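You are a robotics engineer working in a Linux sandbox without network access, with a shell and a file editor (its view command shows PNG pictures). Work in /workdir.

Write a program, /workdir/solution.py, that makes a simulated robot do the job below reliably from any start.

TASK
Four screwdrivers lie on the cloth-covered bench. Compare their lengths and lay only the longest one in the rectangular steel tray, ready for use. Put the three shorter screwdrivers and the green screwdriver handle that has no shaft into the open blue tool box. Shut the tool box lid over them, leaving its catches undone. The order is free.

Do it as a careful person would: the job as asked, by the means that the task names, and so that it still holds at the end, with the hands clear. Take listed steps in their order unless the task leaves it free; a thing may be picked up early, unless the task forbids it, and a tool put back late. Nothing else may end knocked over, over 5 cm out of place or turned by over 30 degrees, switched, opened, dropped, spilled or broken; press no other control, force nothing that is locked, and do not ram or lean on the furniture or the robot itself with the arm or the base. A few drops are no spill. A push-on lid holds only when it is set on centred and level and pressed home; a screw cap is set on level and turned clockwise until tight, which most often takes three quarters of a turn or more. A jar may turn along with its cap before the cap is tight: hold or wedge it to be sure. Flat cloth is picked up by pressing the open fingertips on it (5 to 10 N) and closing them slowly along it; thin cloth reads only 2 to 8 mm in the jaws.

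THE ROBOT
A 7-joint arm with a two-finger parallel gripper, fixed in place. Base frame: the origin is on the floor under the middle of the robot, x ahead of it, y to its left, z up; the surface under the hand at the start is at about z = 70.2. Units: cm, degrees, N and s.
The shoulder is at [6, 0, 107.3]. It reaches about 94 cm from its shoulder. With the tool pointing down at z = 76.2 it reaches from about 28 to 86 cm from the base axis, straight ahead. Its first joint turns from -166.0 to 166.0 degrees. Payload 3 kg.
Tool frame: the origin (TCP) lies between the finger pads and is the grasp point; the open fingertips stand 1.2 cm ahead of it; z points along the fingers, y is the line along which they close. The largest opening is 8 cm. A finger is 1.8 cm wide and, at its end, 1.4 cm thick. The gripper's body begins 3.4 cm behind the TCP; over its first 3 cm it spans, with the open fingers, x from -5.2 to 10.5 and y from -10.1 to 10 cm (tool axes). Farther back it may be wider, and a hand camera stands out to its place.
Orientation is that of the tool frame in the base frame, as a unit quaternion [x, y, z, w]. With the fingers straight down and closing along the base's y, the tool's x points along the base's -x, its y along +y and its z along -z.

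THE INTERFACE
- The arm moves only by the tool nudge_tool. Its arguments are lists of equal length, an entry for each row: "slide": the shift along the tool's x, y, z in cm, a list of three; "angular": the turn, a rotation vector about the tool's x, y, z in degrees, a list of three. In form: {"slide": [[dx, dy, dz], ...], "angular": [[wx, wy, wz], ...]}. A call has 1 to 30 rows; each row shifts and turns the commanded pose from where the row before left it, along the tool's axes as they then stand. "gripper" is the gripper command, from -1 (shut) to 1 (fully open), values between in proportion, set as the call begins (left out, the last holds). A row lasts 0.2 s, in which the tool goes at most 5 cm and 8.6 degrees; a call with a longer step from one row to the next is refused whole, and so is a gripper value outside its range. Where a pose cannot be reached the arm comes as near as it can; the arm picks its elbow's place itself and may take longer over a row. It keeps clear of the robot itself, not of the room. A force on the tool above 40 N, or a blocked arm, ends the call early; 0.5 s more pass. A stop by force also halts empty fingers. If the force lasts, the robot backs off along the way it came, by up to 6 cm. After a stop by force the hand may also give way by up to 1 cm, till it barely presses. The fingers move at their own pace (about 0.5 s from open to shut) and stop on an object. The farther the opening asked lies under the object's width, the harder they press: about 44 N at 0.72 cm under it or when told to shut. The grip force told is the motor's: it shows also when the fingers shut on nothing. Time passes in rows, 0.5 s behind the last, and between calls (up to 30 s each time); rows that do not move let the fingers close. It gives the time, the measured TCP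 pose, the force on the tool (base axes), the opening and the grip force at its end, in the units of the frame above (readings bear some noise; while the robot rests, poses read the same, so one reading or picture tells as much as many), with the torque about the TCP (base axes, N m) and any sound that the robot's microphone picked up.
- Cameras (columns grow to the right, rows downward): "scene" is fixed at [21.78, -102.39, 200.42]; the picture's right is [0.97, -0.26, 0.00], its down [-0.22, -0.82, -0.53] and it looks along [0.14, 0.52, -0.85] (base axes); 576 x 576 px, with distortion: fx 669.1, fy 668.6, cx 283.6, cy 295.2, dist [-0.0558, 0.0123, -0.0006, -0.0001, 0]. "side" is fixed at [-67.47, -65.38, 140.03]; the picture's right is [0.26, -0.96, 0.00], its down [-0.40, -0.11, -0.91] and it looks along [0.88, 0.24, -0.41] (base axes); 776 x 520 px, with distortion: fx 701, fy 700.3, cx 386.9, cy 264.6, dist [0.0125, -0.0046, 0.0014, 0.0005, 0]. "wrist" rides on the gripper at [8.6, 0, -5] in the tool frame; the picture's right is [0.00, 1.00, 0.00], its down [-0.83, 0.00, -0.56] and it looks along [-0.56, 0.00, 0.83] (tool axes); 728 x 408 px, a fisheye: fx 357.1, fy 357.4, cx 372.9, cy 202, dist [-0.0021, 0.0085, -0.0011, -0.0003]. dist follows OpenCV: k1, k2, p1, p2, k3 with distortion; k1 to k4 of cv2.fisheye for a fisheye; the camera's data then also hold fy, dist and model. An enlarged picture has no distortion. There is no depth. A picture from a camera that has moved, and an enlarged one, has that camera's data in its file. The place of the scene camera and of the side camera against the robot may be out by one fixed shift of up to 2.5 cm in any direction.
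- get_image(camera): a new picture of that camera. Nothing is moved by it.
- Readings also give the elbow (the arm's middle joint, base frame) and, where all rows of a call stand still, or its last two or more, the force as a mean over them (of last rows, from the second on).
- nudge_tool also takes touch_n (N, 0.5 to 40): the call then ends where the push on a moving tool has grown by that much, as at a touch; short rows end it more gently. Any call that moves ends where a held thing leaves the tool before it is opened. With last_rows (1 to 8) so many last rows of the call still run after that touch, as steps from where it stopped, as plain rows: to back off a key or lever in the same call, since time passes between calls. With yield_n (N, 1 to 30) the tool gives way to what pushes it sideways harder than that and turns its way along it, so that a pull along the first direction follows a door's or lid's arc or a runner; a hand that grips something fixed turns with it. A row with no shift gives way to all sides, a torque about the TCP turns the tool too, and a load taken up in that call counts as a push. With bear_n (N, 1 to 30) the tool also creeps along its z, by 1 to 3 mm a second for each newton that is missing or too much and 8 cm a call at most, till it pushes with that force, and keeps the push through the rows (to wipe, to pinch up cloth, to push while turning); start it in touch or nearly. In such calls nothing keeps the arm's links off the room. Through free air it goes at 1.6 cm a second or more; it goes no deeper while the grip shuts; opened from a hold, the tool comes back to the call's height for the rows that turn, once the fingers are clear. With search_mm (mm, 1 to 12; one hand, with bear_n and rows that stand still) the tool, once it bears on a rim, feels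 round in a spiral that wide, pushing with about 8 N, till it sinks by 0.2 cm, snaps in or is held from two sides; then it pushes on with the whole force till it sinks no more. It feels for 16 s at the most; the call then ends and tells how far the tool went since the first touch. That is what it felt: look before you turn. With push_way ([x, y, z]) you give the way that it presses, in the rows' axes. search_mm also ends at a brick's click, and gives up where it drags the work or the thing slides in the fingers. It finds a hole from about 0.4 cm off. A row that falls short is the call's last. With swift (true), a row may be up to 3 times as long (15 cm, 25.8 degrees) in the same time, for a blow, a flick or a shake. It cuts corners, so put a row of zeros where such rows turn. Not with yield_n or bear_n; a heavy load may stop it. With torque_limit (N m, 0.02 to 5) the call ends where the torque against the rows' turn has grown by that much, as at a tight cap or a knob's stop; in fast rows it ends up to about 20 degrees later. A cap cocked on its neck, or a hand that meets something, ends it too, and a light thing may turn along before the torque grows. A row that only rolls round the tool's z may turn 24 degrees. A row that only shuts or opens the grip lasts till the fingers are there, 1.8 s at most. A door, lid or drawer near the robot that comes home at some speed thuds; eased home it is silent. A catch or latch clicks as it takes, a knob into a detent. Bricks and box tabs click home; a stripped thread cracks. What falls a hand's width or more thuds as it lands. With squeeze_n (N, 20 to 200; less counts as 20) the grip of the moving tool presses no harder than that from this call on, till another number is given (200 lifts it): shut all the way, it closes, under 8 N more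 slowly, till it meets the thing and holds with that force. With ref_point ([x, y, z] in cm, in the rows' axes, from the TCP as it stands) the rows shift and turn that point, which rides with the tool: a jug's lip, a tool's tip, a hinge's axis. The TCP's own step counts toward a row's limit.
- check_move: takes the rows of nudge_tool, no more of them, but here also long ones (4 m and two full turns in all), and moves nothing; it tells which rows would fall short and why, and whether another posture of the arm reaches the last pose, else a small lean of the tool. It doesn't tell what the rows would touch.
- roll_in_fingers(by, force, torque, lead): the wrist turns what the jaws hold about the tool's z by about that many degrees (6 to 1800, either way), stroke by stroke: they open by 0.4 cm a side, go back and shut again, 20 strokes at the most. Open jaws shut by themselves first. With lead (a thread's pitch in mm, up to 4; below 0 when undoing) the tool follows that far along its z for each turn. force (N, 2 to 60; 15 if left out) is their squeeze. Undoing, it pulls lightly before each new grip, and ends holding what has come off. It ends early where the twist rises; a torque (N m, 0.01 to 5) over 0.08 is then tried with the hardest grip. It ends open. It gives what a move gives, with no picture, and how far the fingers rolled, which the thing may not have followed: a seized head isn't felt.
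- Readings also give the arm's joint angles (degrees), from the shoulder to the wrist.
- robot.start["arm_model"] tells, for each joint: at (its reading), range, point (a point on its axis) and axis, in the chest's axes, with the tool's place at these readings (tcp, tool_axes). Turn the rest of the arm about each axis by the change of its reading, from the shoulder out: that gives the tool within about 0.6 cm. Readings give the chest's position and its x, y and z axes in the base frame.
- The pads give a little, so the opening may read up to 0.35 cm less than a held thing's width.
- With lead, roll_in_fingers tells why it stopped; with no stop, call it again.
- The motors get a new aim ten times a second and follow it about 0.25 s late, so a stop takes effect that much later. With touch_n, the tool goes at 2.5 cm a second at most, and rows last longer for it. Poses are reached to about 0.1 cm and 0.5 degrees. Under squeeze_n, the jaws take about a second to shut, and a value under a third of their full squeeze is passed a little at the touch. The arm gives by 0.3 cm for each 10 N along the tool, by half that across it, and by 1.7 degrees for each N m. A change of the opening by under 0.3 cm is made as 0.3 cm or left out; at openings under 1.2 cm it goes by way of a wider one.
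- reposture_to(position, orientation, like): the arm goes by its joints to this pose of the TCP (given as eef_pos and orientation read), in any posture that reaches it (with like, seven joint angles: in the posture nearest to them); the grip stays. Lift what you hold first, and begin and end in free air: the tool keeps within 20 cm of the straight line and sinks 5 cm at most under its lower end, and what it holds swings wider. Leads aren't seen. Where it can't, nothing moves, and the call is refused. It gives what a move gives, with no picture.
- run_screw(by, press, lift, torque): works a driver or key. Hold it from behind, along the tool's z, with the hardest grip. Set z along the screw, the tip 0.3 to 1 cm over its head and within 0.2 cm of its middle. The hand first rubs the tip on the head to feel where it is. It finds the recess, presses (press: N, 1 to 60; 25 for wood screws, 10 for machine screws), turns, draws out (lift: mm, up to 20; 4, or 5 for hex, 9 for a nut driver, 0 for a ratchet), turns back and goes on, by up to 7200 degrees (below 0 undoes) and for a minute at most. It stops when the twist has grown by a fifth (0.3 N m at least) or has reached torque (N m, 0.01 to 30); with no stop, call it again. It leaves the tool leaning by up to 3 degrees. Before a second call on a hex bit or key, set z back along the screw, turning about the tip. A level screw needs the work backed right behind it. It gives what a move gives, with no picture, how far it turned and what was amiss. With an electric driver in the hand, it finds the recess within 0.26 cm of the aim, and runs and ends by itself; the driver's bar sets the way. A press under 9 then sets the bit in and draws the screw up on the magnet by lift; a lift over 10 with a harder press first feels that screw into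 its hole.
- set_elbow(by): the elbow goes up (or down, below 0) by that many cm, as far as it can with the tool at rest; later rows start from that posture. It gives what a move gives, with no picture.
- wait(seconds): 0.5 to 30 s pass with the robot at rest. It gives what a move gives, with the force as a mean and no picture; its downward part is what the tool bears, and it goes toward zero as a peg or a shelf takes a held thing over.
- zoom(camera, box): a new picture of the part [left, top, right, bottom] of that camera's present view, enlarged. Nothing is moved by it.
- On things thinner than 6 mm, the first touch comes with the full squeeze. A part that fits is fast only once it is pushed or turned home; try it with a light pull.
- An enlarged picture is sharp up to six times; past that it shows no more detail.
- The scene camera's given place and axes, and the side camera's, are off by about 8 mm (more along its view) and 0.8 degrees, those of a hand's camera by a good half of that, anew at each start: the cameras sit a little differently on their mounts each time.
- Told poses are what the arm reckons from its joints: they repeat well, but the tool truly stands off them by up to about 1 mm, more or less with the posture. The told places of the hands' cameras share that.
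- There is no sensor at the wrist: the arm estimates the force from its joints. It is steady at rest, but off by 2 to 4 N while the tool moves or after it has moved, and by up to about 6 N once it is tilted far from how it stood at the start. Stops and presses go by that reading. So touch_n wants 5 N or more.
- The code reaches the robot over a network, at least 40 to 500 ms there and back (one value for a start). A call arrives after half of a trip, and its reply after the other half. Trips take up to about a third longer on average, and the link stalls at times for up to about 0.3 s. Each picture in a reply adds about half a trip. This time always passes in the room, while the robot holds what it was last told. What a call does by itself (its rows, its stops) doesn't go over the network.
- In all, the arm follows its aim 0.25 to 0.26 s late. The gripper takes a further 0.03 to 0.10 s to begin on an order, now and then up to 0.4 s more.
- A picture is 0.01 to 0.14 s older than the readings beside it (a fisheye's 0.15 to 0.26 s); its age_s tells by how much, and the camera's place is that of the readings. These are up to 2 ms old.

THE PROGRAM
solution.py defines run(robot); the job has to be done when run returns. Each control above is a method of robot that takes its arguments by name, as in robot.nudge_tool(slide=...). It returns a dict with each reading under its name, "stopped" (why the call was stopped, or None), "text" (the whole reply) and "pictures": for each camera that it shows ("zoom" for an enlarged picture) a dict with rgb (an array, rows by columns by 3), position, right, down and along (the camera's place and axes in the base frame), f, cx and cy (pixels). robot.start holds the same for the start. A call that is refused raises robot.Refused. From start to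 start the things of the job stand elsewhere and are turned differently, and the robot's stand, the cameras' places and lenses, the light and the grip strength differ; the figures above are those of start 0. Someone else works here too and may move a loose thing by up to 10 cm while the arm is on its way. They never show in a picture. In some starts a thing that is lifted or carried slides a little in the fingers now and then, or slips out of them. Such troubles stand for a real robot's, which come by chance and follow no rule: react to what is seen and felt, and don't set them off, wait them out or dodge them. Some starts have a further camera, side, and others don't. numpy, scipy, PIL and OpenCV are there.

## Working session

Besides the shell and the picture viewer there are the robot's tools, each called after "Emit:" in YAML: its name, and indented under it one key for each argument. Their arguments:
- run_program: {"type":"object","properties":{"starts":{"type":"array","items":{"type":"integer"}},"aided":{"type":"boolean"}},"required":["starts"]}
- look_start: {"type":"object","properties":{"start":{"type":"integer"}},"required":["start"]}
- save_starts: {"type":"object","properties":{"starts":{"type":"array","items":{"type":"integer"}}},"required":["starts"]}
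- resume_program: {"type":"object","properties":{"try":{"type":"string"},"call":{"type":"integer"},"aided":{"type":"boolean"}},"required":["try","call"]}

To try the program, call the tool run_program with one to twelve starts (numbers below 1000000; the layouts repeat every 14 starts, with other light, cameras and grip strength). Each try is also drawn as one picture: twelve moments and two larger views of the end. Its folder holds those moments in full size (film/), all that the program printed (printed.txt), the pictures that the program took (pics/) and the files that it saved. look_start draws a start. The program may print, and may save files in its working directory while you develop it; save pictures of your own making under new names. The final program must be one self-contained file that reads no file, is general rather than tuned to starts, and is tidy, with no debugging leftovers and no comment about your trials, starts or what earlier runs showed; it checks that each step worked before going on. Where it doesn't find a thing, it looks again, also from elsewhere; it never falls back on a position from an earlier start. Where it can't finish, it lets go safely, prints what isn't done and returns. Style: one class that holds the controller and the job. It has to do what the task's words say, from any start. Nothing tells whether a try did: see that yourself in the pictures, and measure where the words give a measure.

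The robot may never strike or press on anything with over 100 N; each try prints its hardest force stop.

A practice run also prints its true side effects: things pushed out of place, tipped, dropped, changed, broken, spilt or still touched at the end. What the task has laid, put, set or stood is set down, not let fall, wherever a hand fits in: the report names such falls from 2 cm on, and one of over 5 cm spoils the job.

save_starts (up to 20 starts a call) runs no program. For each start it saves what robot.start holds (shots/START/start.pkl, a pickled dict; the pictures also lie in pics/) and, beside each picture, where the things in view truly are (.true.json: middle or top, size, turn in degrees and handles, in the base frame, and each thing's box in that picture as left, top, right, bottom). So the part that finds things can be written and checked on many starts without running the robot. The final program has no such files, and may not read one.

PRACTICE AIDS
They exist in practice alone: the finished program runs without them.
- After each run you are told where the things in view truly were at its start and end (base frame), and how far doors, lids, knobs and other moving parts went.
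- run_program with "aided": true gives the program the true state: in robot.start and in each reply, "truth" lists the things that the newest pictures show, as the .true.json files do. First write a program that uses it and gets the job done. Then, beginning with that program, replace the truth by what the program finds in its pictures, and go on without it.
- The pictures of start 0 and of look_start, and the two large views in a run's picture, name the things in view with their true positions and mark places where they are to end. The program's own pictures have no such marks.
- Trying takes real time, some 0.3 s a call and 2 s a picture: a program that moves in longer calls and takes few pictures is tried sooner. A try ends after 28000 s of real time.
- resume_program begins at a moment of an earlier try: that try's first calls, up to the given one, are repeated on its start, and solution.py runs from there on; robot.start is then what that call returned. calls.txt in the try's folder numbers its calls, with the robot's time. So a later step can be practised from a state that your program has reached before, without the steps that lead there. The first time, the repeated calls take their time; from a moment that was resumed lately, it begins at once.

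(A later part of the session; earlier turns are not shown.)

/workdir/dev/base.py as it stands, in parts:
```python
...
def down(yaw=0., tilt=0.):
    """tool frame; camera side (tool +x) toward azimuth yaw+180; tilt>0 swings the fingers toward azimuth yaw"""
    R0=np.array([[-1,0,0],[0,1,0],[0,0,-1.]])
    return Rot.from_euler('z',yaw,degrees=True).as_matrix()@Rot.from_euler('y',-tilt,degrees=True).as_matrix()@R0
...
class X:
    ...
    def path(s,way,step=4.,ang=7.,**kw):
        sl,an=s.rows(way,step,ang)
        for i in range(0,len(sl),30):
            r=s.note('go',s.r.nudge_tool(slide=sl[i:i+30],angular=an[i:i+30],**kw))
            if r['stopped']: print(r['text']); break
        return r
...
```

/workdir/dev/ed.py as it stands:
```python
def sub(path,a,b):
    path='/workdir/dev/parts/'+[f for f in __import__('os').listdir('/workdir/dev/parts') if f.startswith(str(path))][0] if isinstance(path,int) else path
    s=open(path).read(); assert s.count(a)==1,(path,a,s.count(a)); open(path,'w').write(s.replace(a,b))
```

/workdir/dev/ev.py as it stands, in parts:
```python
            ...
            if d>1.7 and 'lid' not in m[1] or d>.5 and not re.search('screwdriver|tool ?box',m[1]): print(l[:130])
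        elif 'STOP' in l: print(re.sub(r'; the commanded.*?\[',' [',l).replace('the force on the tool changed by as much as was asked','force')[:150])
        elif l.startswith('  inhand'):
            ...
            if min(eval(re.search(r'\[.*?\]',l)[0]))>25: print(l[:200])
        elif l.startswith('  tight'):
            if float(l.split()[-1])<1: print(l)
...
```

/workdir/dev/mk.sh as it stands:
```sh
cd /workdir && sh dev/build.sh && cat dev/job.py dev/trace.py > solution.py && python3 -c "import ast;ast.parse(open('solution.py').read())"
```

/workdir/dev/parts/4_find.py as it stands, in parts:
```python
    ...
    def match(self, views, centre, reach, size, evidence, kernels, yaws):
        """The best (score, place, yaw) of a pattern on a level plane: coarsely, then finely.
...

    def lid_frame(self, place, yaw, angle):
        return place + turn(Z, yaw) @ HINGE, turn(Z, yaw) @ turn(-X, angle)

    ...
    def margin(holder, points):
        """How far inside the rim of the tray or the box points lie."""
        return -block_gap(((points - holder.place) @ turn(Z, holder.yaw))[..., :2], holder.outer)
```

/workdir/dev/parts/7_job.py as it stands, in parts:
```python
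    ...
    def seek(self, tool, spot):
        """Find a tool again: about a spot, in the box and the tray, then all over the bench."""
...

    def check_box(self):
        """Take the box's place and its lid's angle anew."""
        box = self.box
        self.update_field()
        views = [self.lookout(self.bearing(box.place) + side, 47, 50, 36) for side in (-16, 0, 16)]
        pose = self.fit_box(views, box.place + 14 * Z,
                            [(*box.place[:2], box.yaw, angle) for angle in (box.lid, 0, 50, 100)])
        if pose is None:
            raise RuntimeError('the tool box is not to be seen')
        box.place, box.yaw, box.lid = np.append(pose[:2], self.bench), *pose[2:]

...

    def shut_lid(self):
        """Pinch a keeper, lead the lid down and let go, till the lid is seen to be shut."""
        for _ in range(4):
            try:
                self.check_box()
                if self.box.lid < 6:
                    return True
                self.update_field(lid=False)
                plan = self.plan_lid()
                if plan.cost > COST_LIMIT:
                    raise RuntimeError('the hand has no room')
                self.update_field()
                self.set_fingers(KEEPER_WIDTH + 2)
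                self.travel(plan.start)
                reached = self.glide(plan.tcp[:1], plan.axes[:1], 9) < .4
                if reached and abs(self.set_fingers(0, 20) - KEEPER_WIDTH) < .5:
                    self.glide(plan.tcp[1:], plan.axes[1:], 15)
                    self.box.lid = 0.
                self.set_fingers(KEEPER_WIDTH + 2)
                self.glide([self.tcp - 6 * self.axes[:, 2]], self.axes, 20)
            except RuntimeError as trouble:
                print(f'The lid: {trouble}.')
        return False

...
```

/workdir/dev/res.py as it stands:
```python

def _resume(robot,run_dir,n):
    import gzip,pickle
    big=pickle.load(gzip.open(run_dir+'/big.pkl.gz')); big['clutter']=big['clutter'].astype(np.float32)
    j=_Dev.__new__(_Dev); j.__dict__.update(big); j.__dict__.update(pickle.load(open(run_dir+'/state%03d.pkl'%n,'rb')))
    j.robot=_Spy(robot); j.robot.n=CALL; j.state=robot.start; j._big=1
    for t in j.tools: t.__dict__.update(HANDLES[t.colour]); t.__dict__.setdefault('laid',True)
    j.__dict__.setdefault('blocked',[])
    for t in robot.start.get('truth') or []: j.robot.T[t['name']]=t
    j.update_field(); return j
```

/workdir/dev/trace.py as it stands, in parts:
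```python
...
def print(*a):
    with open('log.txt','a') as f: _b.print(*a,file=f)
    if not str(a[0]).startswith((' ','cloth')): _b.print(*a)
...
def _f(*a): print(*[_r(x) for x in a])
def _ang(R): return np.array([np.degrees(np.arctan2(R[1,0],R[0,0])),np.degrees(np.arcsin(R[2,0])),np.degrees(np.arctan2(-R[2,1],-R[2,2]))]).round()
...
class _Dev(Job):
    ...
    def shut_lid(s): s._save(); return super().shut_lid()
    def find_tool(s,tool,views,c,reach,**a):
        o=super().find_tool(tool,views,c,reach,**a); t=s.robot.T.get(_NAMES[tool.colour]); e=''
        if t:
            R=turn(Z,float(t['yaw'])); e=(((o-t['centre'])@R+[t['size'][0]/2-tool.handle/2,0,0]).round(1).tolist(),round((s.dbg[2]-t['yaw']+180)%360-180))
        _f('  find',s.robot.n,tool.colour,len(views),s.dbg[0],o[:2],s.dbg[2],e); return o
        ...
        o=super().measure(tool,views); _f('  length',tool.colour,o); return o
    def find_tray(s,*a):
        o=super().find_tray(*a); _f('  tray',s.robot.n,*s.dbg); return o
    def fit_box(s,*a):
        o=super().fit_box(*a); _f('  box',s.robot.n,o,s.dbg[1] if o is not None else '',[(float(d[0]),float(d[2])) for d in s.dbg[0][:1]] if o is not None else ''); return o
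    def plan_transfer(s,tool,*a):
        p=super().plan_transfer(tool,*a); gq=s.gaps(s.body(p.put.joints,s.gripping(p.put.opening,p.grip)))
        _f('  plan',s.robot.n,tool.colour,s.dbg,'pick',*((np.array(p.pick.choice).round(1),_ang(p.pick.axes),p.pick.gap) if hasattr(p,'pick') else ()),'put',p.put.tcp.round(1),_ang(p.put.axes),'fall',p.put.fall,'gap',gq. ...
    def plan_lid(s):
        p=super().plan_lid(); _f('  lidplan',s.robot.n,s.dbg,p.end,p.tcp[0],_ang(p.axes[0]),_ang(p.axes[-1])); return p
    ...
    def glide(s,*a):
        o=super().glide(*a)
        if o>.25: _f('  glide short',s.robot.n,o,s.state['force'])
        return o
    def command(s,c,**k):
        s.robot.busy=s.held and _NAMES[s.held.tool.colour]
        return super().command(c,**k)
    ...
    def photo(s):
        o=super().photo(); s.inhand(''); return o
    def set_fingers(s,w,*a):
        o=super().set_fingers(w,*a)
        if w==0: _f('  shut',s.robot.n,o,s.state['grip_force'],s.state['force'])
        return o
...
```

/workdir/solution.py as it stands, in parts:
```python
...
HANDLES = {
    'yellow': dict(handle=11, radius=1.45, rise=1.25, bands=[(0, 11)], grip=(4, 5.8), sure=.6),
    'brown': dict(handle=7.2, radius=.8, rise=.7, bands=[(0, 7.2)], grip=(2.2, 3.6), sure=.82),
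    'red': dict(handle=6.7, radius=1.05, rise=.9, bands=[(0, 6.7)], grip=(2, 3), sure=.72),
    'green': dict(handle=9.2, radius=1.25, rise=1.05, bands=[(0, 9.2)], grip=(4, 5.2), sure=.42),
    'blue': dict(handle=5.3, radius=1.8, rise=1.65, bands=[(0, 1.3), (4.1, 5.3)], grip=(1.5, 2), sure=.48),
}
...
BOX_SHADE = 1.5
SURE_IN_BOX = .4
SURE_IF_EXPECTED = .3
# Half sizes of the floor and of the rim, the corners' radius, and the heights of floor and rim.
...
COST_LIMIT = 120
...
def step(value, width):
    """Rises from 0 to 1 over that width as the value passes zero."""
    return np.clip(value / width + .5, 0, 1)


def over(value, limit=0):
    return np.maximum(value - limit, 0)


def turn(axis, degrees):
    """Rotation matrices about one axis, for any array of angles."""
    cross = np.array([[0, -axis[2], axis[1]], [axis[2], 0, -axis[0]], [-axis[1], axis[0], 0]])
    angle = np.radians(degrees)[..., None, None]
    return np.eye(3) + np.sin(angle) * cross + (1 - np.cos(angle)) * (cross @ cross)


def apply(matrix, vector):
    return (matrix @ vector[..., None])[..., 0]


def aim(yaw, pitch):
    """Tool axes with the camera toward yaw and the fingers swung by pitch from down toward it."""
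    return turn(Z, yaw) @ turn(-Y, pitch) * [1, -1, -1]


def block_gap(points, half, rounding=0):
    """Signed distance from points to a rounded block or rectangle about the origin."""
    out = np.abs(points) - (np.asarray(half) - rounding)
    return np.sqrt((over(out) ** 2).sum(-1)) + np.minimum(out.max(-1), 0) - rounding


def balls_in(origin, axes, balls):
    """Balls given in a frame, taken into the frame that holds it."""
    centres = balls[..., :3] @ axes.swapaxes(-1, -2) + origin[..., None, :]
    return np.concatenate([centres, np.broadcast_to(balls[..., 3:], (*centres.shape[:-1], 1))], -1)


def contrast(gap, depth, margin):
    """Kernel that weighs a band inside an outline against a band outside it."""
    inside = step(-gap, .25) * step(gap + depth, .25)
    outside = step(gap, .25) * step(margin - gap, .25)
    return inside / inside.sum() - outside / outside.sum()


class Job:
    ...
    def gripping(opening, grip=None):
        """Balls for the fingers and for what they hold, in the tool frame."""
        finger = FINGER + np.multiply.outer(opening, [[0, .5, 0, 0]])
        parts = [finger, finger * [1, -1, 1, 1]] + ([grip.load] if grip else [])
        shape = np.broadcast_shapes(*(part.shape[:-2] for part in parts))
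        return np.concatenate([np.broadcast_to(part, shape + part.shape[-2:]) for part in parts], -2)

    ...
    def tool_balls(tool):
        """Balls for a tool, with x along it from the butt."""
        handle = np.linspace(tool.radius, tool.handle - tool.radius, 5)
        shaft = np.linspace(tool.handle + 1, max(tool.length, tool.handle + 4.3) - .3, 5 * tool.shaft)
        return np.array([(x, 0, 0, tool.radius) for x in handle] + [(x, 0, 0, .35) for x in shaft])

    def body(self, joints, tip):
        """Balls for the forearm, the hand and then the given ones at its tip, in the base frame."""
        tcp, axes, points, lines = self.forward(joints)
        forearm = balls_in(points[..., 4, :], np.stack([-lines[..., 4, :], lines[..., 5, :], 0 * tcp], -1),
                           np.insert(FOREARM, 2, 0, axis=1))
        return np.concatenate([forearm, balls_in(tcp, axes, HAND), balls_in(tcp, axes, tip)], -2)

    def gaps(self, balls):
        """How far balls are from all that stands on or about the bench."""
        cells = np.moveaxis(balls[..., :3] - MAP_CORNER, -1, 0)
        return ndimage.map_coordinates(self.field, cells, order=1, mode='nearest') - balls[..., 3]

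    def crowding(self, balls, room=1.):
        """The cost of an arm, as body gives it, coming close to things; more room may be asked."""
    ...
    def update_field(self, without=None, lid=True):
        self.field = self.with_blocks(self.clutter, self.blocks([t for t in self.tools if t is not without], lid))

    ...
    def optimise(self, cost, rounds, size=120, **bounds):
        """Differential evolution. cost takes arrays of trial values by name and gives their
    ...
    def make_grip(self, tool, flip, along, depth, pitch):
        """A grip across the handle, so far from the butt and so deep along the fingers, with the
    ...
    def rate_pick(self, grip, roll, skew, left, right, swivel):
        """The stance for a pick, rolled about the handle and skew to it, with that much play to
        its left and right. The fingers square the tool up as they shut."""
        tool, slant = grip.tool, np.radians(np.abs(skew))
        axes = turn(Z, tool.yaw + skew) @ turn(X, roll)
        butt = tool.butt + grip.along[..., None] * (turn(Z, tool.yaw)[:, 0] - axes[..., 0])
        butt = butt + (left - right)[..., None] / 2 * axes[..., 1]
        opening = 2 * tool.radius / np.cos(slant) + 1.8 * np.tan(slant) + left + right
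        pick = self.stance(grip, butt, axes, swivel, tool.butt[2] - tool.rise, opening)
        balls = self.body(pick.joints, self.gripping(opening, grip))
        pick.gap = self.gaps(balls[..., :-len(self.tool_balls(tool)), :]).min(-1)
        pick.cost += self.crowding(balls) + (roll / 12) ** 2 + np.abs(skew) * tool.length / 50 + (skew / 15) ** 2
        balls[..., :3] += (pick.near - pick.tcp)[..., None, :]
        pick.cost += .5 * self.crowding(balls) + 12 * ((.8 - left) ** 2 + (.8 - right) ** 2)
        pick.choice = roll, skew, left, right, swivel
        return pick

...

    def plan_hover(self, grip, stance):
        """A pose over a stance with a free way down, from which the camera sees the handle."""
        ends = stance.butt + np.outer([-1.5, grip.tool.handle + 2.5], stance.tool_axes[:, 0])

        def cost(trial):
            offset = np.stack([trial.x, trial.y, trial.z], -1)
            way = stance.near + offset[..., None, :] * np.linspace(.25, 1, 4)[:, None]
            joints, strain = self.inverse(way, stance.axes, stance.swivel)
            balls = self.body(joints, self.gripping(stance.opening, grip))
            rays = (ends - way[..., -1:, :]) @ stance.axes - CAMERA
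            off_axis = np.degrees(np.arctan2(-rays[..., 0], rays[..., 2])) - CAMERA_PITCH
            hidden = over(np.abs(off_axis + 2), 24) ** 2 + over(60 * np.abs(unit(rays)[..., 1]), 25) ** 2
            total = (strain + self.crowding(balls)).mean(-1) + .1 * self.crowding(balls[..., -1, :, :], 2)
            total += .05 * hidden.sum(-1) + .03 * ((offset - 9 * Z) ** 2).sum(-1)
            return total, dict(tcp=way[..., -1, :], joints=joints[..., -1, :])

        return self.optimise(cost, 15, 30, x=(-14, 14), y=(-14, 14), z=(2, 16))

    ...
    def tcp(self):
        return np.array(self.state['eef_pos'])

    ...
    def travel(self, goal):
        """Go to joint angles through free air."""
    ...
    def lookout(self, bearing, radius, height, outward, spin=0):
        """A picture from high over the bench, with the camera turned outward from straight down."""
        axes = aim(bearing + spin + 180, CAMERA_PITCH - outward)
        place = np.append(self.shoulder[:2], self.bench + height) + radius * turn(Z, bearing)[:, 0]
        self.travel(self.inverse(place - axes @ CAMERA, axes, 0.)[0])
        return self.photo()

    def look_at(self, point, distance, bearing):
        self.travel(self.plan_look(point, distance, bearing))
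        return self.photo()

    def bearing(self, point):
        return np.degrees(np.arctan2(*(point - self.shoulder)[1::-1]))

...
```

View /tmp/a.png

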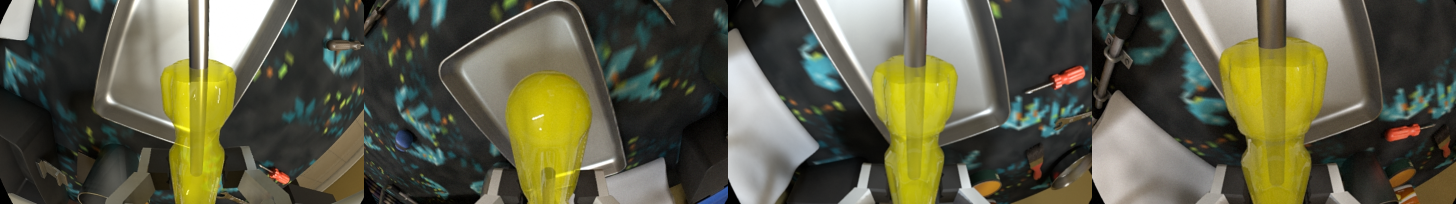

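```bash
cd /workdir; cat > /tmp/e6.py <<'E'
import sys; sys.path.insert(0,'/workdir/dev')
from ed import sub
s=open('/workdir/dev/parts/4_find.py').read(); i=s.index('    def find_tray('); k=s.index('    def lid_frame(')
open('/workdir/dev/parts/4_find.py','w').write(s[:i]+'''    def match_tray(self, views, centre, reach):
        """The best match of the tray's bright rim about a point."""
        tray = self.tray
        return self.match(views, np.append(centre[:2], self.bench + tray.rim), reach, 17,
                          lambda rgb, *_: [step(np.log((rgb[..., 0] + 10) / 55) - .5, .6)],
                          lambda local: [contrast(block_gap(local, tray.outer, tray.corner), .7, .9)],
                          range(0, 180, 4))

    def find_tray(self, views, centre, reach, sure=.45):
        """Look for the tray about a point, and take its place if it's there."""
        score, place, yaw = self.match_tray(views, centre, reach)
        self.dbg = score, place, yaw
        if score >= sure:
            self.tray.place, self.tray.yaw = place - self.tray.rim * Z, yaw
        return score >= sure

'''+s[k:])
sub(5,'''    def plan_hover(self, grip, stance):''','''    def plan_shove(self, tool):
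        """How to bear on a hemmed-in handle with shut fingers, and the shift that rolls it free."""
        lying = turn(Z, tool.yaw)
        shifts = np.multiply.outer([[1, 2, 3, 4], [-1, -2, -3, -4]], lying[:, 1])
        room = self.gaps(balls_in(tool.butt + shifts, lying, self.tool_balls(tool))).min(-1)
        shift = shifts[np.minimum.accumulate(room[:, 1:], 1).sum(1).argmax(), -1]

        def cost(trial):
            grip = self.make_grip(tool, 0, trial.along, np.array(tool.radius + 1.2), trial.pitch)
            axes = turn(Z, tool.yaw + trial.skew) @ turn(X, trial.roll)
            butt = tool.butt + trial.along[..., None] * (lying[:, 0] - axes[..., 0])
            stance = self.stance(grip, butt, axes, trial.swivel, tool.butt[2] - tool.rise, 0)
            balls = self.body(stance.joints, self.gripping(0))
            total = stance.cost + (trial.pitch / 10) ** 2 + (trial.roll / 10) ** 2
            total += sum(self.crowding(balls + np.append(way, 0)) for way in (3 * Z, 0 * Z, shift - tool.rise * Z))
            return total, dict(grip=grip, stance=stance, shift=shift)

        return self.optimise(cost, 30, 50, along=tool.grip, skew=(-180, 180), pitch=(-30, 45),
                             roll=(-25, 25), swivel=(-70, 70))

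    def plan_hover(self, grip, stance):''')
s=open('/workdir/dev/parts/7_job.py').read(); i=s.index('    def check_box(self):'); k=s.index('    def shut_lid(self):')
s=s[:i]+'''    def check_tray(self):
        """Take the tray's place anew, and return the views."""
        views = self.look_into(self.tray)
        if not self.find_tray(views, self.tray.place, 12, .25):
            raise RuntimeError('the tray is not to be seen')
        return views

    def check_box(self):
        """Take the box's place and its lid's angle anew."""
        box = self.box
        self.update_field()
        views = [self.lookout(self.bearing(box.place) + side, 47, 50, 36) for side in (-16, 0, 16)]
        pose = self.fit_box(views, box.place + 14 * Z,
                            [(*box.place[:2], box.yaw, angle) for angle in (box.lid, 0, 50, 100)])
        if pose is None:
            raise RuntimeError('the tool box is not to be seen')
        box.place, box.yaw, box.lid = np.append(pose[:2], self.bench), *pose[2:]

    def look_into(self, holder):
        self.update_field()
        return [self.look_at(holder.place, 34, self.bearing(holder.place) + side) for side in (90, -90)]

    def tray_stayed(self):
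        """Whether the tray is still seen where it was."""
        score, place, yaw = self.match_tray([self.photo()], self.tray.place, 12)
        moved = np.linalg.norm((place - self.tray.place)[:2])
        return score > .2 and moved < 2 and abs((yaw - self.tray.yaw + 90) % 180 - 90) < 6

    @staticmethod
    def middle(tool):
        return tool.butt + tool.handle / 2 * turn(Z, tool.yaw)[:, 0]

    def at_home(self, tool):
        """Whether a tool was last seen lying wholly inside the tray or box that it belongs in."""
        span = [0, tool.length] if tool.home is self.tray else [tool.handle / 2]
        return tool.seen and self.margin(tool.home, tool.butt + np.outer(span, turn(Z, tool.yaw)[:, 0])).min() > .4

    # ---- The job ----

    def plan(self, tool):
        self.update_field(without=tool)
        return self.plan_transfer(tool, tool.slot, self.held)

    def go_over(self, grip, stance):
        """Go to a pose over a stance, and return its TCP."""
        hover = self.plan_hover(grip, stance)
        self.travel(hover.joints)
        return hover.tcp

    def shove(self, tool):
        """Roll a tool away from what hems it in."""
        plan = self.plan_shove(tool)
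        if plan.cost > COST_LIMIT or self.at_home(tool):
            raise RuntimeError('the hand has no room')
        stance = plan.stance
        self.set_fingers(0)
        hover = self.go_over(plan.grip, stance)
        tool.seen, self.blocked = False, []
        if self.glide([stance.near, stance.tcp], stance.axes, 9) < .6:
            self.command(self.robot.nudge_tool, slide=[(plan.shift @ stance.axes / 14).tolist()] * 14,
                         angular=[[0, 0, 0]] * 14, bear_n=5)
        self.glide([self.tcp + 3 * Z, hover], stance.axes, 20)

    def pick(self, tool):
        """Go over a tool, make sure of its place, and lift it. Returns the plan for it, or None
        if it had to be rolled free first."""
        for _ in range(4):
            plan = self.plan(tool)
            if plan.cost > COST_LIMIT or plan.pick.gap < -.1 or len(self.blocked) > 1:
                return self.shove(tool)
            self.set_fingers(plan.pick.opening)
            hover = self.go_over(plan.grip, plan.pick)
            middle, yaw = self.middle(tool), tool.yaw
            self.find_tool(tool, [self.photo()], middle, 12, expected=True)
            if not tool.seen:
                raise RuntimeError('it is not where it was')
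            if np.linalg.norm(self.middle(tool) - middle) < 1.2 and abs((tool.yaw - yaw + 180) % 360 - 180) < 14:
                break
        else:
            raise RuntimeError('its place is unsure')
        pick = plan.pick = self.rate_pick(plan.grip, *plan.pick.choice)
        tool.seen = tool.laid = False
        reached = self.glide([pick.near, pick.tcp], pick.axes, 9) < .4
        if reached and 2 * tool.rise - .6 < self.set_fingers(0) < 2 * tool.radius + .35:
            self.held, self.blocked = plan.grip, []
        else:
            self.blocked.append(pick)
            self.set_fingers(pick.opening)
        self.glide([pick.near, hover], pick.axes, 20)
        if not self.held:
            raise RuntimeError('the fingers missed it')
        return plan

    def put(self, stance, hover, slack):
        """Set the held tool down if the hand gets that close to the stance, and look how it lies."""
        tool = self.held.tool
        if self.glide([stance.near, stance.tcp], stance.axes, 9) < slack:
            self.held, self.blocked, tool.laid = None, [], True
            self.set_fingers(stance.opening)
        self.glide([stance.near, hover], stance.axes, 20)
        if self.held:
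            self.blocked.append(stance)
            raise RuntimeError('it met something on the way down')
        tool.butt, tool.yaw = stance.butt, np.degrees(np.arctan2(*stance.tool_axes[1::-1, 0]))
        self.find_tool(tool, [self.photo()], self.middle(tool), 10, expected=True)

    def deliver(self, plan):
        """Set the held tool down where it belongs, looking at that place anew after a failure."""
        tool, put = plan.grip.tool, plan.put
        for attempt in range(3):
            try:
                if attempt:
                    self.check_tray() if tool.home is self.tray else self.check_box()
                    put = self.plan(tool).put
                if put.cost > COST_LIMIT:
                    raise RuntimeError('the hand has no room')
                hover = self.go_over(plan.grip, put)
                if tool.home is self.tray and not attempt and not self.tray_stayed():
                    raise RuntimeError('the tray is not where it was')
                return self.put(put, hover, 1.5 + attempt / 2)
            except RuntimeError as trouble:
                if not self.held:
                    raise
                print(f'The {tool.colour} tool: {trouble}.')
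        self.lay_back(plan.pick)

    def lay_back(self, pick):
        """Lay the held tool where it was taken from, or else lower it till it's borne."""
        try:
            self.put(pick, self.go_over(self.held, pick), 3)
        except RuntimeError:
            if self.held:
                self.glide([np.append(self.tcp[:2], self.bench)], self.axes, 9)
                self.held = None
                self.set_fingers(pick.opening)
                self.glide([self.tcp + 8 * Z], self.axes, 20)
        self.blocked = []

    def stow(self, tool):
        """Bring a tool to where it belongs, starting over after any mishap. One that fell there
        is taken up again and set down."""
        self.blocked = []
        for _ in range(8):
            try:
                if not tool.seen and not self.seek(tool, self.middle(tool)):
                    return
                if tool.laid and self.at_home(tool):
                    return
                if plan := self.pick(tool):
                    self.deliver(plan)
            except RuntimeError as trouble:
                print(f'The {tool.colour} tool: {trouble}.')

    def check_stowed(self):
        """Look into the tray and the box, and return the tools that aren't lying there."""
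        in_tray, in_box = self.check_tray(), self.look_into(self.box)
        for tool in self.tools:
            self.find_tool(tool, in_tray if tool.home is self.tray else in_box, self.middle(tool), 12, expected=True)
        return [tool for tool in self.tools if not self.at_home(tool)]

'''+s[k:]
open('/workdir/dev/parts/7_job.py','w').write(s)
sub('/workdir/dev/trace.py',"    def plan_lid(s):","    def plan_shove(s,t):\n        p=super().plan_shove(t); _f('  SHOVE',s.robot.n,t.colour,p.cost,p.shift,_ang(p.stance.axes)); return p\n    def go_over(s,*a):\n        o=super().go_over(*a)\n        if s.held and s.held.tool.home is s.box: s.photo()\n        return o\n    def plan_lid(s):")
sub('/workdir/dev/ev.py',"        elif l.startswith('  tight'):","        elif l.startswith('  SHOVE'): print(l)\n        elif l.startswith('  tight'):")
E
python3 /tmp/e6.py; sh dev/mk.sh; cat dev/res.py >> solution.py; cat >> solution.py <<'E'
CALL=57
def jam(j,t,side,along=0.):
    """dev: lay tool t beside the tray's long side and push it against it."""
    j.update_field(without=t); A=turn(Z,j.tray.yaw); out=side*A[:,1]; home=t.home
    plan=j.pick(t); g=plan.grip
    best=None
    for yaw in (j.tray.yaw,j.tray.yaw+180):
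        ax=turn(Z,yaw); butt=j.tray.place+out*(8.1+t.radius+3.5)+A[:,0]*along-ax[:,0]*t.handle/2; butt[2]=j.bench+t.rise+.1
        st=j.stance(g,butt,ax,np.array(0.),j.bench,2*t.radius+.8); st.cost+=j.crowding(j.body(st.joints,j.gripping(st.opening,g)))
        if best is None or st.cost<best.cost: best=st
    j.put(best,j.go_over(g,best),2); j.set_fingers(0); m=j.middle(t); R=aim(np.degrees(np.arctan2(*best.axes[1::-1,0])),0)
    p=m+out*(t.radius+2.6); p[2]=j.bench+1.5; q=j.tray.place+out*(7.9+2*t.radius+1.45)+A[:,0]*((m-j.tray.place)@A[:,0]); q[2]=p[2]
    j.glide([p+9*Z,p,q],R,9,.5); j.glide([p,p+12*Z],R,20); t.seen=False; t.laid=False
def run(robot):
    j=_resume(robot,'/workdir/runs/019_start70',57)
    side=np.sign(-turn(Z,j.tray.yaw)[0,1])
    for k in (4,1,3):
        t=j.tools[k]
        try: jam(j,t,side)
        except RuntimeError: j.seek(t,j.middle(t)); jam(j,t,side)
        print('jammed',t.colour); j.stow(t)
E
ls runs/019_start70/*.pkl | head -3
```

```text
runs/019_start70/state056.pkl
runs/019_start70/state078.pkl
runs/019_start70/state100.pkl
```

```bash
cd /workdir; sed -i "s/^CALL=57/CALL=56/; s/019_start70',57)/019_start70',56)/" solution.py; tail -22 solution.py > dev/jam.py
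```

```text
(no output)
```

Emit:
resume_program:
  try: "019_start70"
  call: 56
  aided: true

```text
start 70: the program ran to its end; ended at 763 s after 267 calls; force stops 0; side effects: none; picture: runs/021_start70/film.png
truly, at the start (base frame, cm): large screwdriver middle [29.1, -29.9, 71.5], turned -89.0 degrees; tool tray top [61.0, -30.1, 70.6], turned -88.0 degrees; thin screwdriver middle [43.9, -55.8, 70.9], turned 155.0 degrees; toolbox top [84.0, 1.4, 70.6], turned -90.0 degrees; short screwdriver middle [39.6, -18.2, 71.1], turned 43.0 degrees; stubby screwdriver middle [39.9, -70.4, 71.8], turned 115.0 degrees; screwdriver handle middle [29.9, -61.0, 71.3], turned -30.0 degrees; tool box lid middle [97.7, 1.4, 88.8], turned to 92.6 degrees (shut 0.0, open 105.0); spray bottle trigger middle [56.8, 16.2, 92.7], turned to -0.0 degrees (shut 0.0, open 20.0)
truly, at the end (base frame, cm): large screwdriver middle [29.1, -29.9, 71.5], turned -89.0 degrees; tool tray top [61.9, -30.1, 70.6], turned -88.0 degrees; thin screwdriver middle [53.4, -27.4, 70.9], turned 92.0 degrees; toolbox top [84.0, 1.4, 70.6], turned -90.0 degrees; short screwdriver middle [39.6, -18.2, 71.1], turned 43.0 degrees; stubby screwdriver middle [82.0, -4.9, 72.0], turned 21.0 degrees; screwdriver handle middle [85.2, -0.9, 71.7], turned -19.0 degrees; tool box lid middle [97.7, 1.4, 88.8], turned to 92.6 degrees (shut 0.0, open 105.0); tool box middle [83.9, 1.4, 75.0], turned -90.0 degrees; tool box right catch middle [72.5, -8.6, 76.7], turned to 80.0 degrees (shut 0.0, open 80.0); tool box left catch middle [72.5, 11.4, 76.7], turned to 80.0 degrees (shut 0.0, open 80.0); steel plate middle [68.5, -0.1, 70.4], turned -87.0 degrees; steel tumbler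 middle [64.0, -9.6, 75.2], turned -90.0 degrees; grease tin middle [58.0, 0.4, 71.6], turned -80.0 degrees; spray bottle middle [60.0, 14.4, 83.7], turned -30.0 degrees; spray bottle trigger middle [56.8, 16.2, 92.7], turned to -0.0 degrees (shut 0.0, open 20.0)
truly, parts that move: tool box lid turns from 0 (shut) to 105 (open) degrees: 92.6 at the start, 92.6 to 92.6 on the way, 92.6 at the end; spray bottle trigger turns from 0 (shut) to 20 (open) degrees: -0 at the start, -0 to -0 on the way, -0 at the end; tool box right catch turns from 0 (shut) to 80 (open) degrees: 80 at the start, 80 to 80 on the way, 80 at the end; tool box left catch turns from 0 (shut) to 80 (open) degrees: 80 at the start, 80 to 80 on the way, 80 at the end; kitchen scale tare button slides from 0 (shut) to 2 (open) mm: -0 at the start, -0 to -0 on the way, -0 at the end
jammed blue
The blue tool: the fingers missed it.
The blue tool: the fingers missed it.
jammed brown
The brown tool: the hand has no room.
The brown tool: the hand has no room.
The brown tool: the hand has no room.
The brown tool: the hand has no room.
The brown tool: the hand has no room.
The brown tool: the hand has no room.
The brown tool: the hand has no room.
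The brown tool: the hand has no room.
jammed green
The green tool: the fingers missed it.
The green tool: the fingers missed it.
```

```bash
cd /workdir; sed 's/; the commanded pose.*got//; s/the force on the tool changed by as much as was asked/force/' runs/021_start70/log.txt | grep -v -E "length|inhand" | cut -c1-150
```

```text
  plan 56 blue [9.3, 4.0, 9.4, 3.0] pick [-0.1, -0.0, 0.9, 0.8, 1.7] [-69.0, 11.0, 0.0] 7.62 put [80.0, -5.6, 72.8] [-164.0, 16.0, 4.0] fall 0.46 gap 
  find 63 blue 1 0.92 [40.52, -71.92] 115.0 ([0.5, 0.1, 0.1], 0)
  shut 66 3.5 32.9 [1.6, -0.8, 0.7]
  find 77 blue 1 0.94 [47.45, -30.65] 91.0 ([0.5, 0.2, 0.1], 0)
  shut 79 0.0 25.7 [1.4, 0.5, 0.6]
      T 81 stubby screwdriver [47.6, -29.0, 71.8] -> [49.9, -28.5, 71.8] 110.0 0
   STOP 81 nudge_tool stopped in row 11: force [47.46, -30.69, 71.8] [0.4, -0.5, 0.3] 0.0
  glide short 81 0.53 [0.4, -0.5, 0.3]
jammed blue
  find 91 blue 3 1.01 [50.53, -30.57] 110.0 ([-0.1, 0.1, 0.1], 0)
  plan 91 blue [16.6, 16.2, 20.2, 14.2] pick [-1.2, -0.0, 0.9, 0.8, -4.3] [-70.0, 9.0, 1.0] 0.02 put [80.0, -5.3, 73.1] [-164.0, 15.0, 2.0] fall 0.55 
  find 96 blue 1 0.9 [50.28, -30.07] 110.0 ([0.5, 0.2, 0.1], 0)
   STOP 97 nudge_tool stopped in row 7: force [50.62, -31.26, 74.29] [0.5, -1.2, -0.2] 5.28
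  glide short 97 2.54 [0.5, -1.2, -0.2]
The blue tool: the fingers missed it.
  find 109 blue 3 1.02 [50.53, -30.49] 110.0 ([0.0, 0.1, 0.1], 0)
  plan 109 blue [16.7, 24.6, 20.3, 28.8] pick [-2.4, -2.2, 0.9, 0.8, 2.3] [108.0, 15.0, -2.0] 0.04 put [83.3, -4.2, 72.4] [-24.0, 15.0, -2.0] fall 0.1
  find 115 blue 1 0.73 [50.7, -30.82] 109.0 ([-0.4, 0.0, 0.1], -1)
   STOP 116 nudge_tool stopped in row 8: force [50.97, -31.86, 73.61] [-1.2, 0.7, 0.4] 5.28
  glide short 116 1.71 [-1.2, 0.7, 0.4]
The blue tool: the fingers missed it.
  find 128 blue 3 0.88 [50.53, -30.57] 109.0 ([-0.1, 0.1, 0.1], -1)
  plan 128 blue [28.7, 24.4, 24.7, 28.4] pick [-4.9, -15.5, 0.9, 0.6, 5.8] [-91.0, 39.0, 6.0] 0.17 put [84.9, -5.3, 73.1] [-20.0, 33.0, -15.0] fall 0.
  SHOVE 128 blue 0.0 [-3.78, -1.3, 0.0] [176.0, 0.0, -0.0]
  shut 130 0.0 25.0 [-0.9, 0.3, -1.0]
      T 134 stubby screwdriver [49.9, -28.5, 71.8] -> [47.9, -29.2, 71.9] 114.0 64
      T 135 stubby screwdriver [47.9, -29.2, 71.9] -> [47.5, -29.3, 71.6] 112.0 78
  find 144 blue 3 1.04 [48.19, -31.24] 104.0 ([0.0, 0.1, 0.3], -8)
  plan 144 blue [7.0, 6.4, 11.2, 5.4] pick [-1.3, 0.1, 0.8, 0.7, 7.0] [-76.0, 10.0, 1.0] 0.23 put [80.2, -5.6, 72.9] [-165.0, 15.0, 3.0] fall 0.41 gap
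  find 149 blue 1 0.92 [48.11, -30.57] 107.0 ([0.7, -0.1, 0.3], -5)
  shut 152 3.14 33.2 [-0.1, 0.5, -0.3]
      T 161 stubby screwdriver [82.2, -4.8, 72.4] -> [82.0, -4.9, 72.0] 21.0 78
  find 165 blue 1 0.73 [80.52, -5.62] 14.62 ([0.5, -0.1, 0.3], -6)
  plan 165 brown [18.2, 23.6, 18.8, 12.3] pick [-0.3, 0.0, 0.8, 0.8, 21.4] [-25.0, 7.0, 0.0] 5.87 put [80.4, 8.0, 73.0] [165.0, 12.0, -8.0] fall 0.63 
  find 174 brown 1 0.92 [46.59, -57.18] 155.0 ([0.4, 0.1, 0.0], 0)
  shut 177 1.44 32.8 [2.3, 0.7, 1.0]
  find 188 brown 1 1.05 [48.36, -30.68] 92.0 ([0.3, 0.2, 0.0], 0)
  shut 190 0.0 23.5 [1.9, -1.8, -0.7]
      T 192 thin screwdriver [48.4, -27.6, 70.9] -> [52.1, -27.4, 70.9] 92.0 0
jammed brown
  find 202 brown 3 0.74 [52.03, -30.52] 92.0 ([0.3, 0.2, 0.0], 0)
  find 212 brown 3 0.42 [86.24, -14.23] 3.0 ([15.4, -34.6, 0.4], -89)
  plan 212 brown [280.1, 272.3, 267.7, 268.8] pick [4.0, -9.9, 0.2, 0.9, 21.6] [-8.0, 13.0, 4.0] -1.22 put [86.8, 5.0, 74.3] [147.0, 2.0, -17.0] fall 
  SHOVE 212 brown 162.97 [-0.21, 3.99, 0.0] [-34.0, 27.0, -26.0]
The brown tool: the hand has no room.
  plan 212 brown [271.6, 280.1, 282.0, 270.8] pick [2.7, 28.9, 0.6, 0.7, -7.2] [-149.0, -11.0, -3.0] -1.29 put [82.4, 4.9, 75.0] [-141.0, 4.0, -9.0] f
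  SHOVE 212 brown 162.19 [-0.21, 3.99, 0.0] [-12.0, 23.0, -27.0]
The brown tool: the hand has no room.
  plan 212 brown [297.6, 275.2, 267.5, 270.9] pick [4.2, -10.7, 0.2, 0.9, 7.4] [-9.0, 13.0, 4.0] -1.2 put [87.2, 5.2, 74.8] [152.0, -0.0, -16.0] fall 
  SHOVE 212 brown 168.62 [-0.21, 3.99, 0.0] [-10.0, 23.0, -27.0]
The brown tool: the hand has no room.
  plan 212 brown [290.5, 272.9, 287.6, 267.8] pick [2.7, 28.7, 0.5, 0.9, 8.1] [-149.0, -9.0, -3.0] -1.29 put [79.7, 8.2, 74.9] [175.0, 5.0, -9.0] fall
  SHOVE 212 brown 154.52 [-0.21, 3.99, 0.0] [-38.0, 24.0, -25.0]
The brown tool: the hand has no room.
  plan 212 brown [274.8, 274.8, 278.2, 273.6] pick [1.9, 28.8, 0.5, 0.9, -14.8] [-149.0, -11.0, -2.0] -1.27 put [81.2, 3.2, 75.0] [-137.0, 4.0, -13.0]
  SHOVE 212 brown 157.75 [-0.21, 3.99, 0.0] [-141.0, 14.0, 19.0]
The brown tool: the hand has no room.
  plan 212 brown [294.3, 289.1, 269.4, 269.9] pick [3.7, -9.0, 0.2, 0.9, 14.0] [-7.0, 13.0, 4.0] -1.22 put [86.8, 4.9, 74.6] [147.0, 1.0, -18.0] fall 
  SHOVE 212 brown 167.08 [-0.21, 3.99, 0.0] [-38.0, 25.0, -23.0]
The brown tool: the hand has no room.
  plan 212 brown [272.1, 272.7, 277.7, 273.8] pick [4.0, -9.6, 0.2, 0.9, 5.1] [-8.0, 13.0, 4.0] -1.21 put [79.9, 5.0, 75.1] [30.0, -1.0, 14.0] fall 1.
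  SHOVE 212 brown 171.12 [-0.21, 3.99, 0.0] [-137.0, 13.0, 20.0]
The brown tool: the hand has no room.
  plan 212 brown [288.6, 274.4, 272.4, 270.3] pick [3.1, 28.1, 0.6, 0.8, 18.7] [-149.0, -9.0, -3.0] -1.27 put [81.0, 4.2, 74.9] [-142.0, 5.0, -12.0] f
  SHOVE 212 brown 161.15 [-0.21, 3.99, 0.0] [-136.0, 11.0, 19.0]
The brown tool: the hand has no room.
  plan 212 green [9.9, 9.1, 17.0, 16.7] pick [-0.3, -0.3, 0.7, 0.7, -11.6] [149.0, 23.0, 0.0] 12.63 put [84.9, 0.2, 72.4] [-16.0, 26.0, 2.0] fall 0.19
  find 220 green 1 0.85 [30.17, -61.18] -30.0 ([0.3, -0.0, -0.0], 0)
  shut 223 2.39 32.8 [-0.6, -0.5, 0.8]
  find 233 green 1 0.74 [48.16, -30.62] -88.0 ([0.3, -0.1, -0.0], 0)
  shut 235 0.0 25.3 [0.1, 0.1, 0.5]
      T 237 thin screwdriver [52.1, -27.4, 70.9] -> [53.4, -27.4, 70.9] 92.0 0
      T 237 screwdriver handle [48.2, -30.3, 71.3] -> [51.8, -30.1, 71.3] -88.0 5
      T 237 steel tray [60.9, -30.1, 71.6] -> [61.9, -30.1, 71.6] -88.0 0
jammed green
  find 247 green 3 0.71 [51.66, -30.29] -268.0 ([0.2, -0.1, -0.0], -180)
  plan 247 green [25.8, 27.0, 32.6, 33.3] pick [-0.0, 0.1, 0.5, 0.9, -10.7] [-88.0, 27.0, -0.0] 0.15 put [85.2, -0.3, 72.3] [-18.0, 27.0, -1.0] fall 0
  find 254 green 1 0.79 [51.58, -30.04] -89.0 ([-0.1, -0.2, -0.0], -1)
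   STOP 255 nudge_tool stopped in row 9: force [51.27, -29.74, 74.5] [1.4, -0.3, 1.7] 3.9
  glide short 255 2.73 [1.4, -0.3, 1.7]
The green tool: the fingers missed it.
  find 267 green 3 0.64 [51.58, -30.13] -269.0 ([0.0, -0.2, -0.0], 179)
  plan 267 green [31.5, 25.0, 32.1, 31.6] pick [1.6, 0.9, 0.5, 0.9, 1.8] [92.0, 19.0, -2.0] 0.08 put [83.8, -0.2, 72.4] [22.0, 19.0, 3.0] fall 0.04 ga
  find 273 green 1 0.6 [51.66, -30.46] -88.0 ([0.4, -0.2, -0.0], 0)
   STOP 274 nudge_tool stopped in row 9: force [51.37, -30.89, 74.32] [-2.1, -0.7, 3.3] 3.88
  glide short 274 2.41 [-2.1, -0.7, 3.3]
The green tool: the fingers missed it.
  find 286 green 3 0.72 [51.58, -30.21] -269.0 ([0.1, -0.2, -0.0], 179)
  plan 286 green [31.6, 32.8, 29.9, 32.0] pick [1.2, 0.7, 0.6, 0.9, 0.1] [-88.0, -8.0, 1.0] 0.12 put [83.7, 0.8, 74.0] [142.0, 12.0, -10.0] fall 1.62 
  SHOVE 286 green 1.07 [-4.0, -0.07, -0.0] [-178.0, -6.0, -0.0]
  shut 288 0.0 26.0 [-1.3, 0.3, -0.3]
      T 292 screwdriver handle [51.8, -30.1, 71.3] -> [48.2, -30.3, 71.3] -88.0 6
  glide short 293 0.29 [0.4, -0.4, -1.2]
  find 303 green 3 0.63 [48.25, -30.29] -268.0 ([0.1, -0.1, -0.0], -180)
  plan 303 green [9.8, 10.2, 14.8, 15.1] pick [0.5, -0.4, 0.7, 0.7, -0.7] [-89.0, 21.0, 1.0] 0.48 put [84.7, -0.5, 72.4] [-19.0, 23.0, 3.0] fall 0.19 
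  find 308 green 1 0.83 [48.17, -30.12] -88.0 ([-0.1, -0.1, -0.0], 0)
  shut 311 2.39 32.9 [0.8, 0.5, 0.6]
   STOP 318 nudge_tool stopped in row 10: force [84.7, -0.37, 73.0] [0.8, -2.0, 0.4] 2.07
  glide short 318 0.56 [0.8, -2.0, 0.4]
      T 319 screwdriver handle [85.5, -0.6, 72.0] -> [85.2, -0.9, 71.7] -19.0 0
  find 323 green 1 0.81 [85.03, -0.86] -19.25 ([-0.2, -0.0, -0.0], 0)
```

```bash
cd /workdir; cat > /tmp/e7.py <<'E'
import sys; sys.path.insert(0,'/workdir/dev')
from ed import sub
sub(5,"""        pick.gap = self.gaps(balls[..., :-len(self.tool_balls(tool)), :]).min(-1)
""","""        shut = self.gaps(balls_in(centred + apply(axes, grip.tcp), pick.axes, self.gripping(2 * tool.radius - .4)))
        pick.gap = np.minimum(self.gaps(balls[..., :-len(self.tool_balls(tool)), :]).min(-1), shut.min(-1))
        pick.cost += 100 * over(-shut.min(-1))
""")
sub(5,"""        butt = tool.butt + grip.along[..., None] * (turn(Z, tool.yaw)[:, 0] - axes[..., 0])
        butt = butt + (left - right)[..., None] / 2 * axes[..., 1]
""","""        centred = tool.butt + grip.along[..., None] * (turn(Z, tool.yaw)[:, 0] - axes[..., 0])
        butt = centred + (left - right)[..., None] / 2 * axes[..., 1]
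""")
sub(1,"SURE_IN_BOX = .4\n","SURE_IN_BOX = .46\n")
sub(1,"sure=.82","sure=.7"); sub(1,"sure=.72","sure=.64"); sub(1,"sure=.6)","sure=.55)"); sub(1,"sure=.42","sure=.38"); sub(1,"sure=.48","sure=.45")
sub(7,'''        """Roll a tool away from what hems it in."""
        plan = self.plan_shove(tool)
        if plan.cost > COST_LIMIT or self.at_home(tool):
            raise RuntimeError('the hand has no room')
''','''        """Roll a tool away from what hems it in. False if there is no way to."""
        plan = self.plan_shove(tool)
        if plan.cost > COST_LIMIT or self.at_home(tool):
            return False
''')
sub(7,"""        self.glide([self.tcp + 3 * Z, hover], stance.axes, 20)
""","""        self.glide([self.tcp + 3 * Z, hover], stance.axes, 20)
        return True
""")
sub(7,"""            if plan.cost > COST_LIMIT or plan.pick.gap < -.1 or len(self.blocked) > 1:
                return self.shove(tool)
""","""            if (plan.pick.gap < 0 or len(self.blocked) > 1) and self.shove(tool):
                return None
            if plan.cost > COST_LIMIT:
                raise RuntimeError('the hand has no room')
""")
sub(7,"""        if not self.find_tray(views, self.tray.place, 12, .25):
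            raise RuntimeError('the tray is not to be seen')
""","""        self.find_tray(views, self.tray.place, 12, .25)
""")
E
python3 /tmp/e7.py; sh dev/mk.sh; cat dev/res.py dev/jam.py >> solution.py; sed -i 's/for k in (4,1,3)/for k in (1,2,4)/' solution.py; cat dev/lidtest.py dev/lt.sh
```

```text
def run(robot):
    robot.start['pictures']=robot.get_image(camera='wrist')['pictures']; j=Job(robot); j.box.place=np.array([83.97,-4.06,70.2]); j.box.yaw=269.91; j.box.lid=92.88
    def tell(tag):
        T={t['name']:t for t in j.state.get('truth') or []}
        print(tag,np.round(j.tcp,2),j.state['gripper_width'],j.state['grip_force'],j.state['force'],T.get('tool box lid',{}).get('now'),T.get('tool box',{}).get('centre'),j.state['stopped'])
    share=np.linspace(0,1,30); angles=92.88*(1-share); pitch=P0+(P1-P0)*share
    hinge,lid=j.lid_frame(j.box.place,j.box.yaw,angles); axes=aim(180,pitch); tcp=hinge+lid@K-D*axes[...,2]
    j.glide(tcp[:1],axes[:1],9); tell('at'); j.set_fingers(W,20); tell('shut'); j.photo()
    for k in range(1,30,6):
        j.glide(tcp[k:k+6],axes[k:k+6],15); tell('%d %.1f'%(k,angles[min(k+5,29)])); j.photo()
    j.set_fingers(5.6); tell('open')
cd /workdir; cat dev/job.py > solution.py; echo "$1" >> solution.py; cat dev/lidtest.py >> solution.py
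```

Emit:
resume_program:
  try: "019_start70"
  call: 56
  aided: true

```text
start 70: the program ran to its end; ended at 828 s after 287 calls; force stops 0; side effects: none; picture: runs/022_start70/film.png
truly, at the start (base frame, cm): large screwdriver middle [29.1, -29.9, 71.5], turned -89.0 degrees; tool tray top [61.0, -30.1, 70.6], turned -88.0 degrees; thin screwdriver middle [43.9, -55.8, 70.9], turned 155.0 degrees; toolbox top [84.0, 1.4, 70.6], turned -90.0 degrees; short screwdriver middle [39.6, -18.2, 71.1], turned 43.0 degrees; stubby screwdriver middle [39.9, -70.4, 71.8], turned 115.0 degrees; screwdriver handle middle [29.9, -61.0, 71.3], turned -30.0 degrees; tool box lid middle [97.7, 1.4, 88.8], turned to 92.6 degrees (shut 0.0, open 105.0); spray bottle trigger middle [56.8, 16.2, 92.7], turned to -0.0 degrees (shut 0.0, open 20.0)
truly, at the end (base frame, cm): large screwdriver middle [29.1, -29.9, 71.5], turned -89.0 degrees; tool tray top [61.0, -30.1, 70.6], turned -88.0 degrees; thin screwdriver middle [83.6, 7.6, 71.3], turned -15.0 degrees; toolbox top [84.0, 1.4, 70.6], turned -90.0 degrees; short screwdriver middle [83.2, 1.9, 71.5], turned 157.0 degrees; stubby screwdriver middle [82.3, -4.5, 72.3], turned 19.0 degrees; screwdriver handle middle [29.9, -61.0, 71.3], turned -30.0 degrees; tool box lid middle [97.7, 1.4, 88.8], turned to 92.6 degrees (shut 0.0, open 105.0); tool box right catch middle [72.5, -8.6, 76.7], turned to 80.0 degrees (shut 0.0, open 80.0); tool box middle [83.9, 1.4, 75.0], turned -90.0 degrees; steel plate middle [68.5, -0.1, 70.4], turned -87.0 degrees; steel tumbler middle [64.0, -9.6, 75.2], turned -90.0 degrees; tool box left catch middle [72.5, 11.4, 76.7], turned to 80.0 degrees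 (shut 0.0, open 80.0); grease tin middle [58.0, 0.4, 71.6], turned -80.0 degrees; spray bottle middle [60.0, 14.4, 83.7], turned -30.0 degrees; spray bottle trigger middle [56.8, 16.2, 92.7], turned to -0.0 degrees (shut 0.0, open 20.0)
truly, parts that move: tool box lid turns from 0 (shut) to 105 (open) degrees: 92.6 at the start, 92.6 to 92.6 on the way, 92.6 at the end; spray bottle trigger turns from 0 (shut) to 20 (open) degrees: -0 at the start, -0 to -0 on the way, -0 at the end; tool box right catch turns from 0 (shut) to 80 (open) degrees: 80 at the start, 80 to 80 on the way, 80 at the end; tool box left catch turns from 0 (shut) to 80 (open) degrees: 80 at the start, 80 to 80 on the way, 80 at the end
jammed brown
jammed red
jammed blue
The blue tool: it slipped out of the fingers.
```

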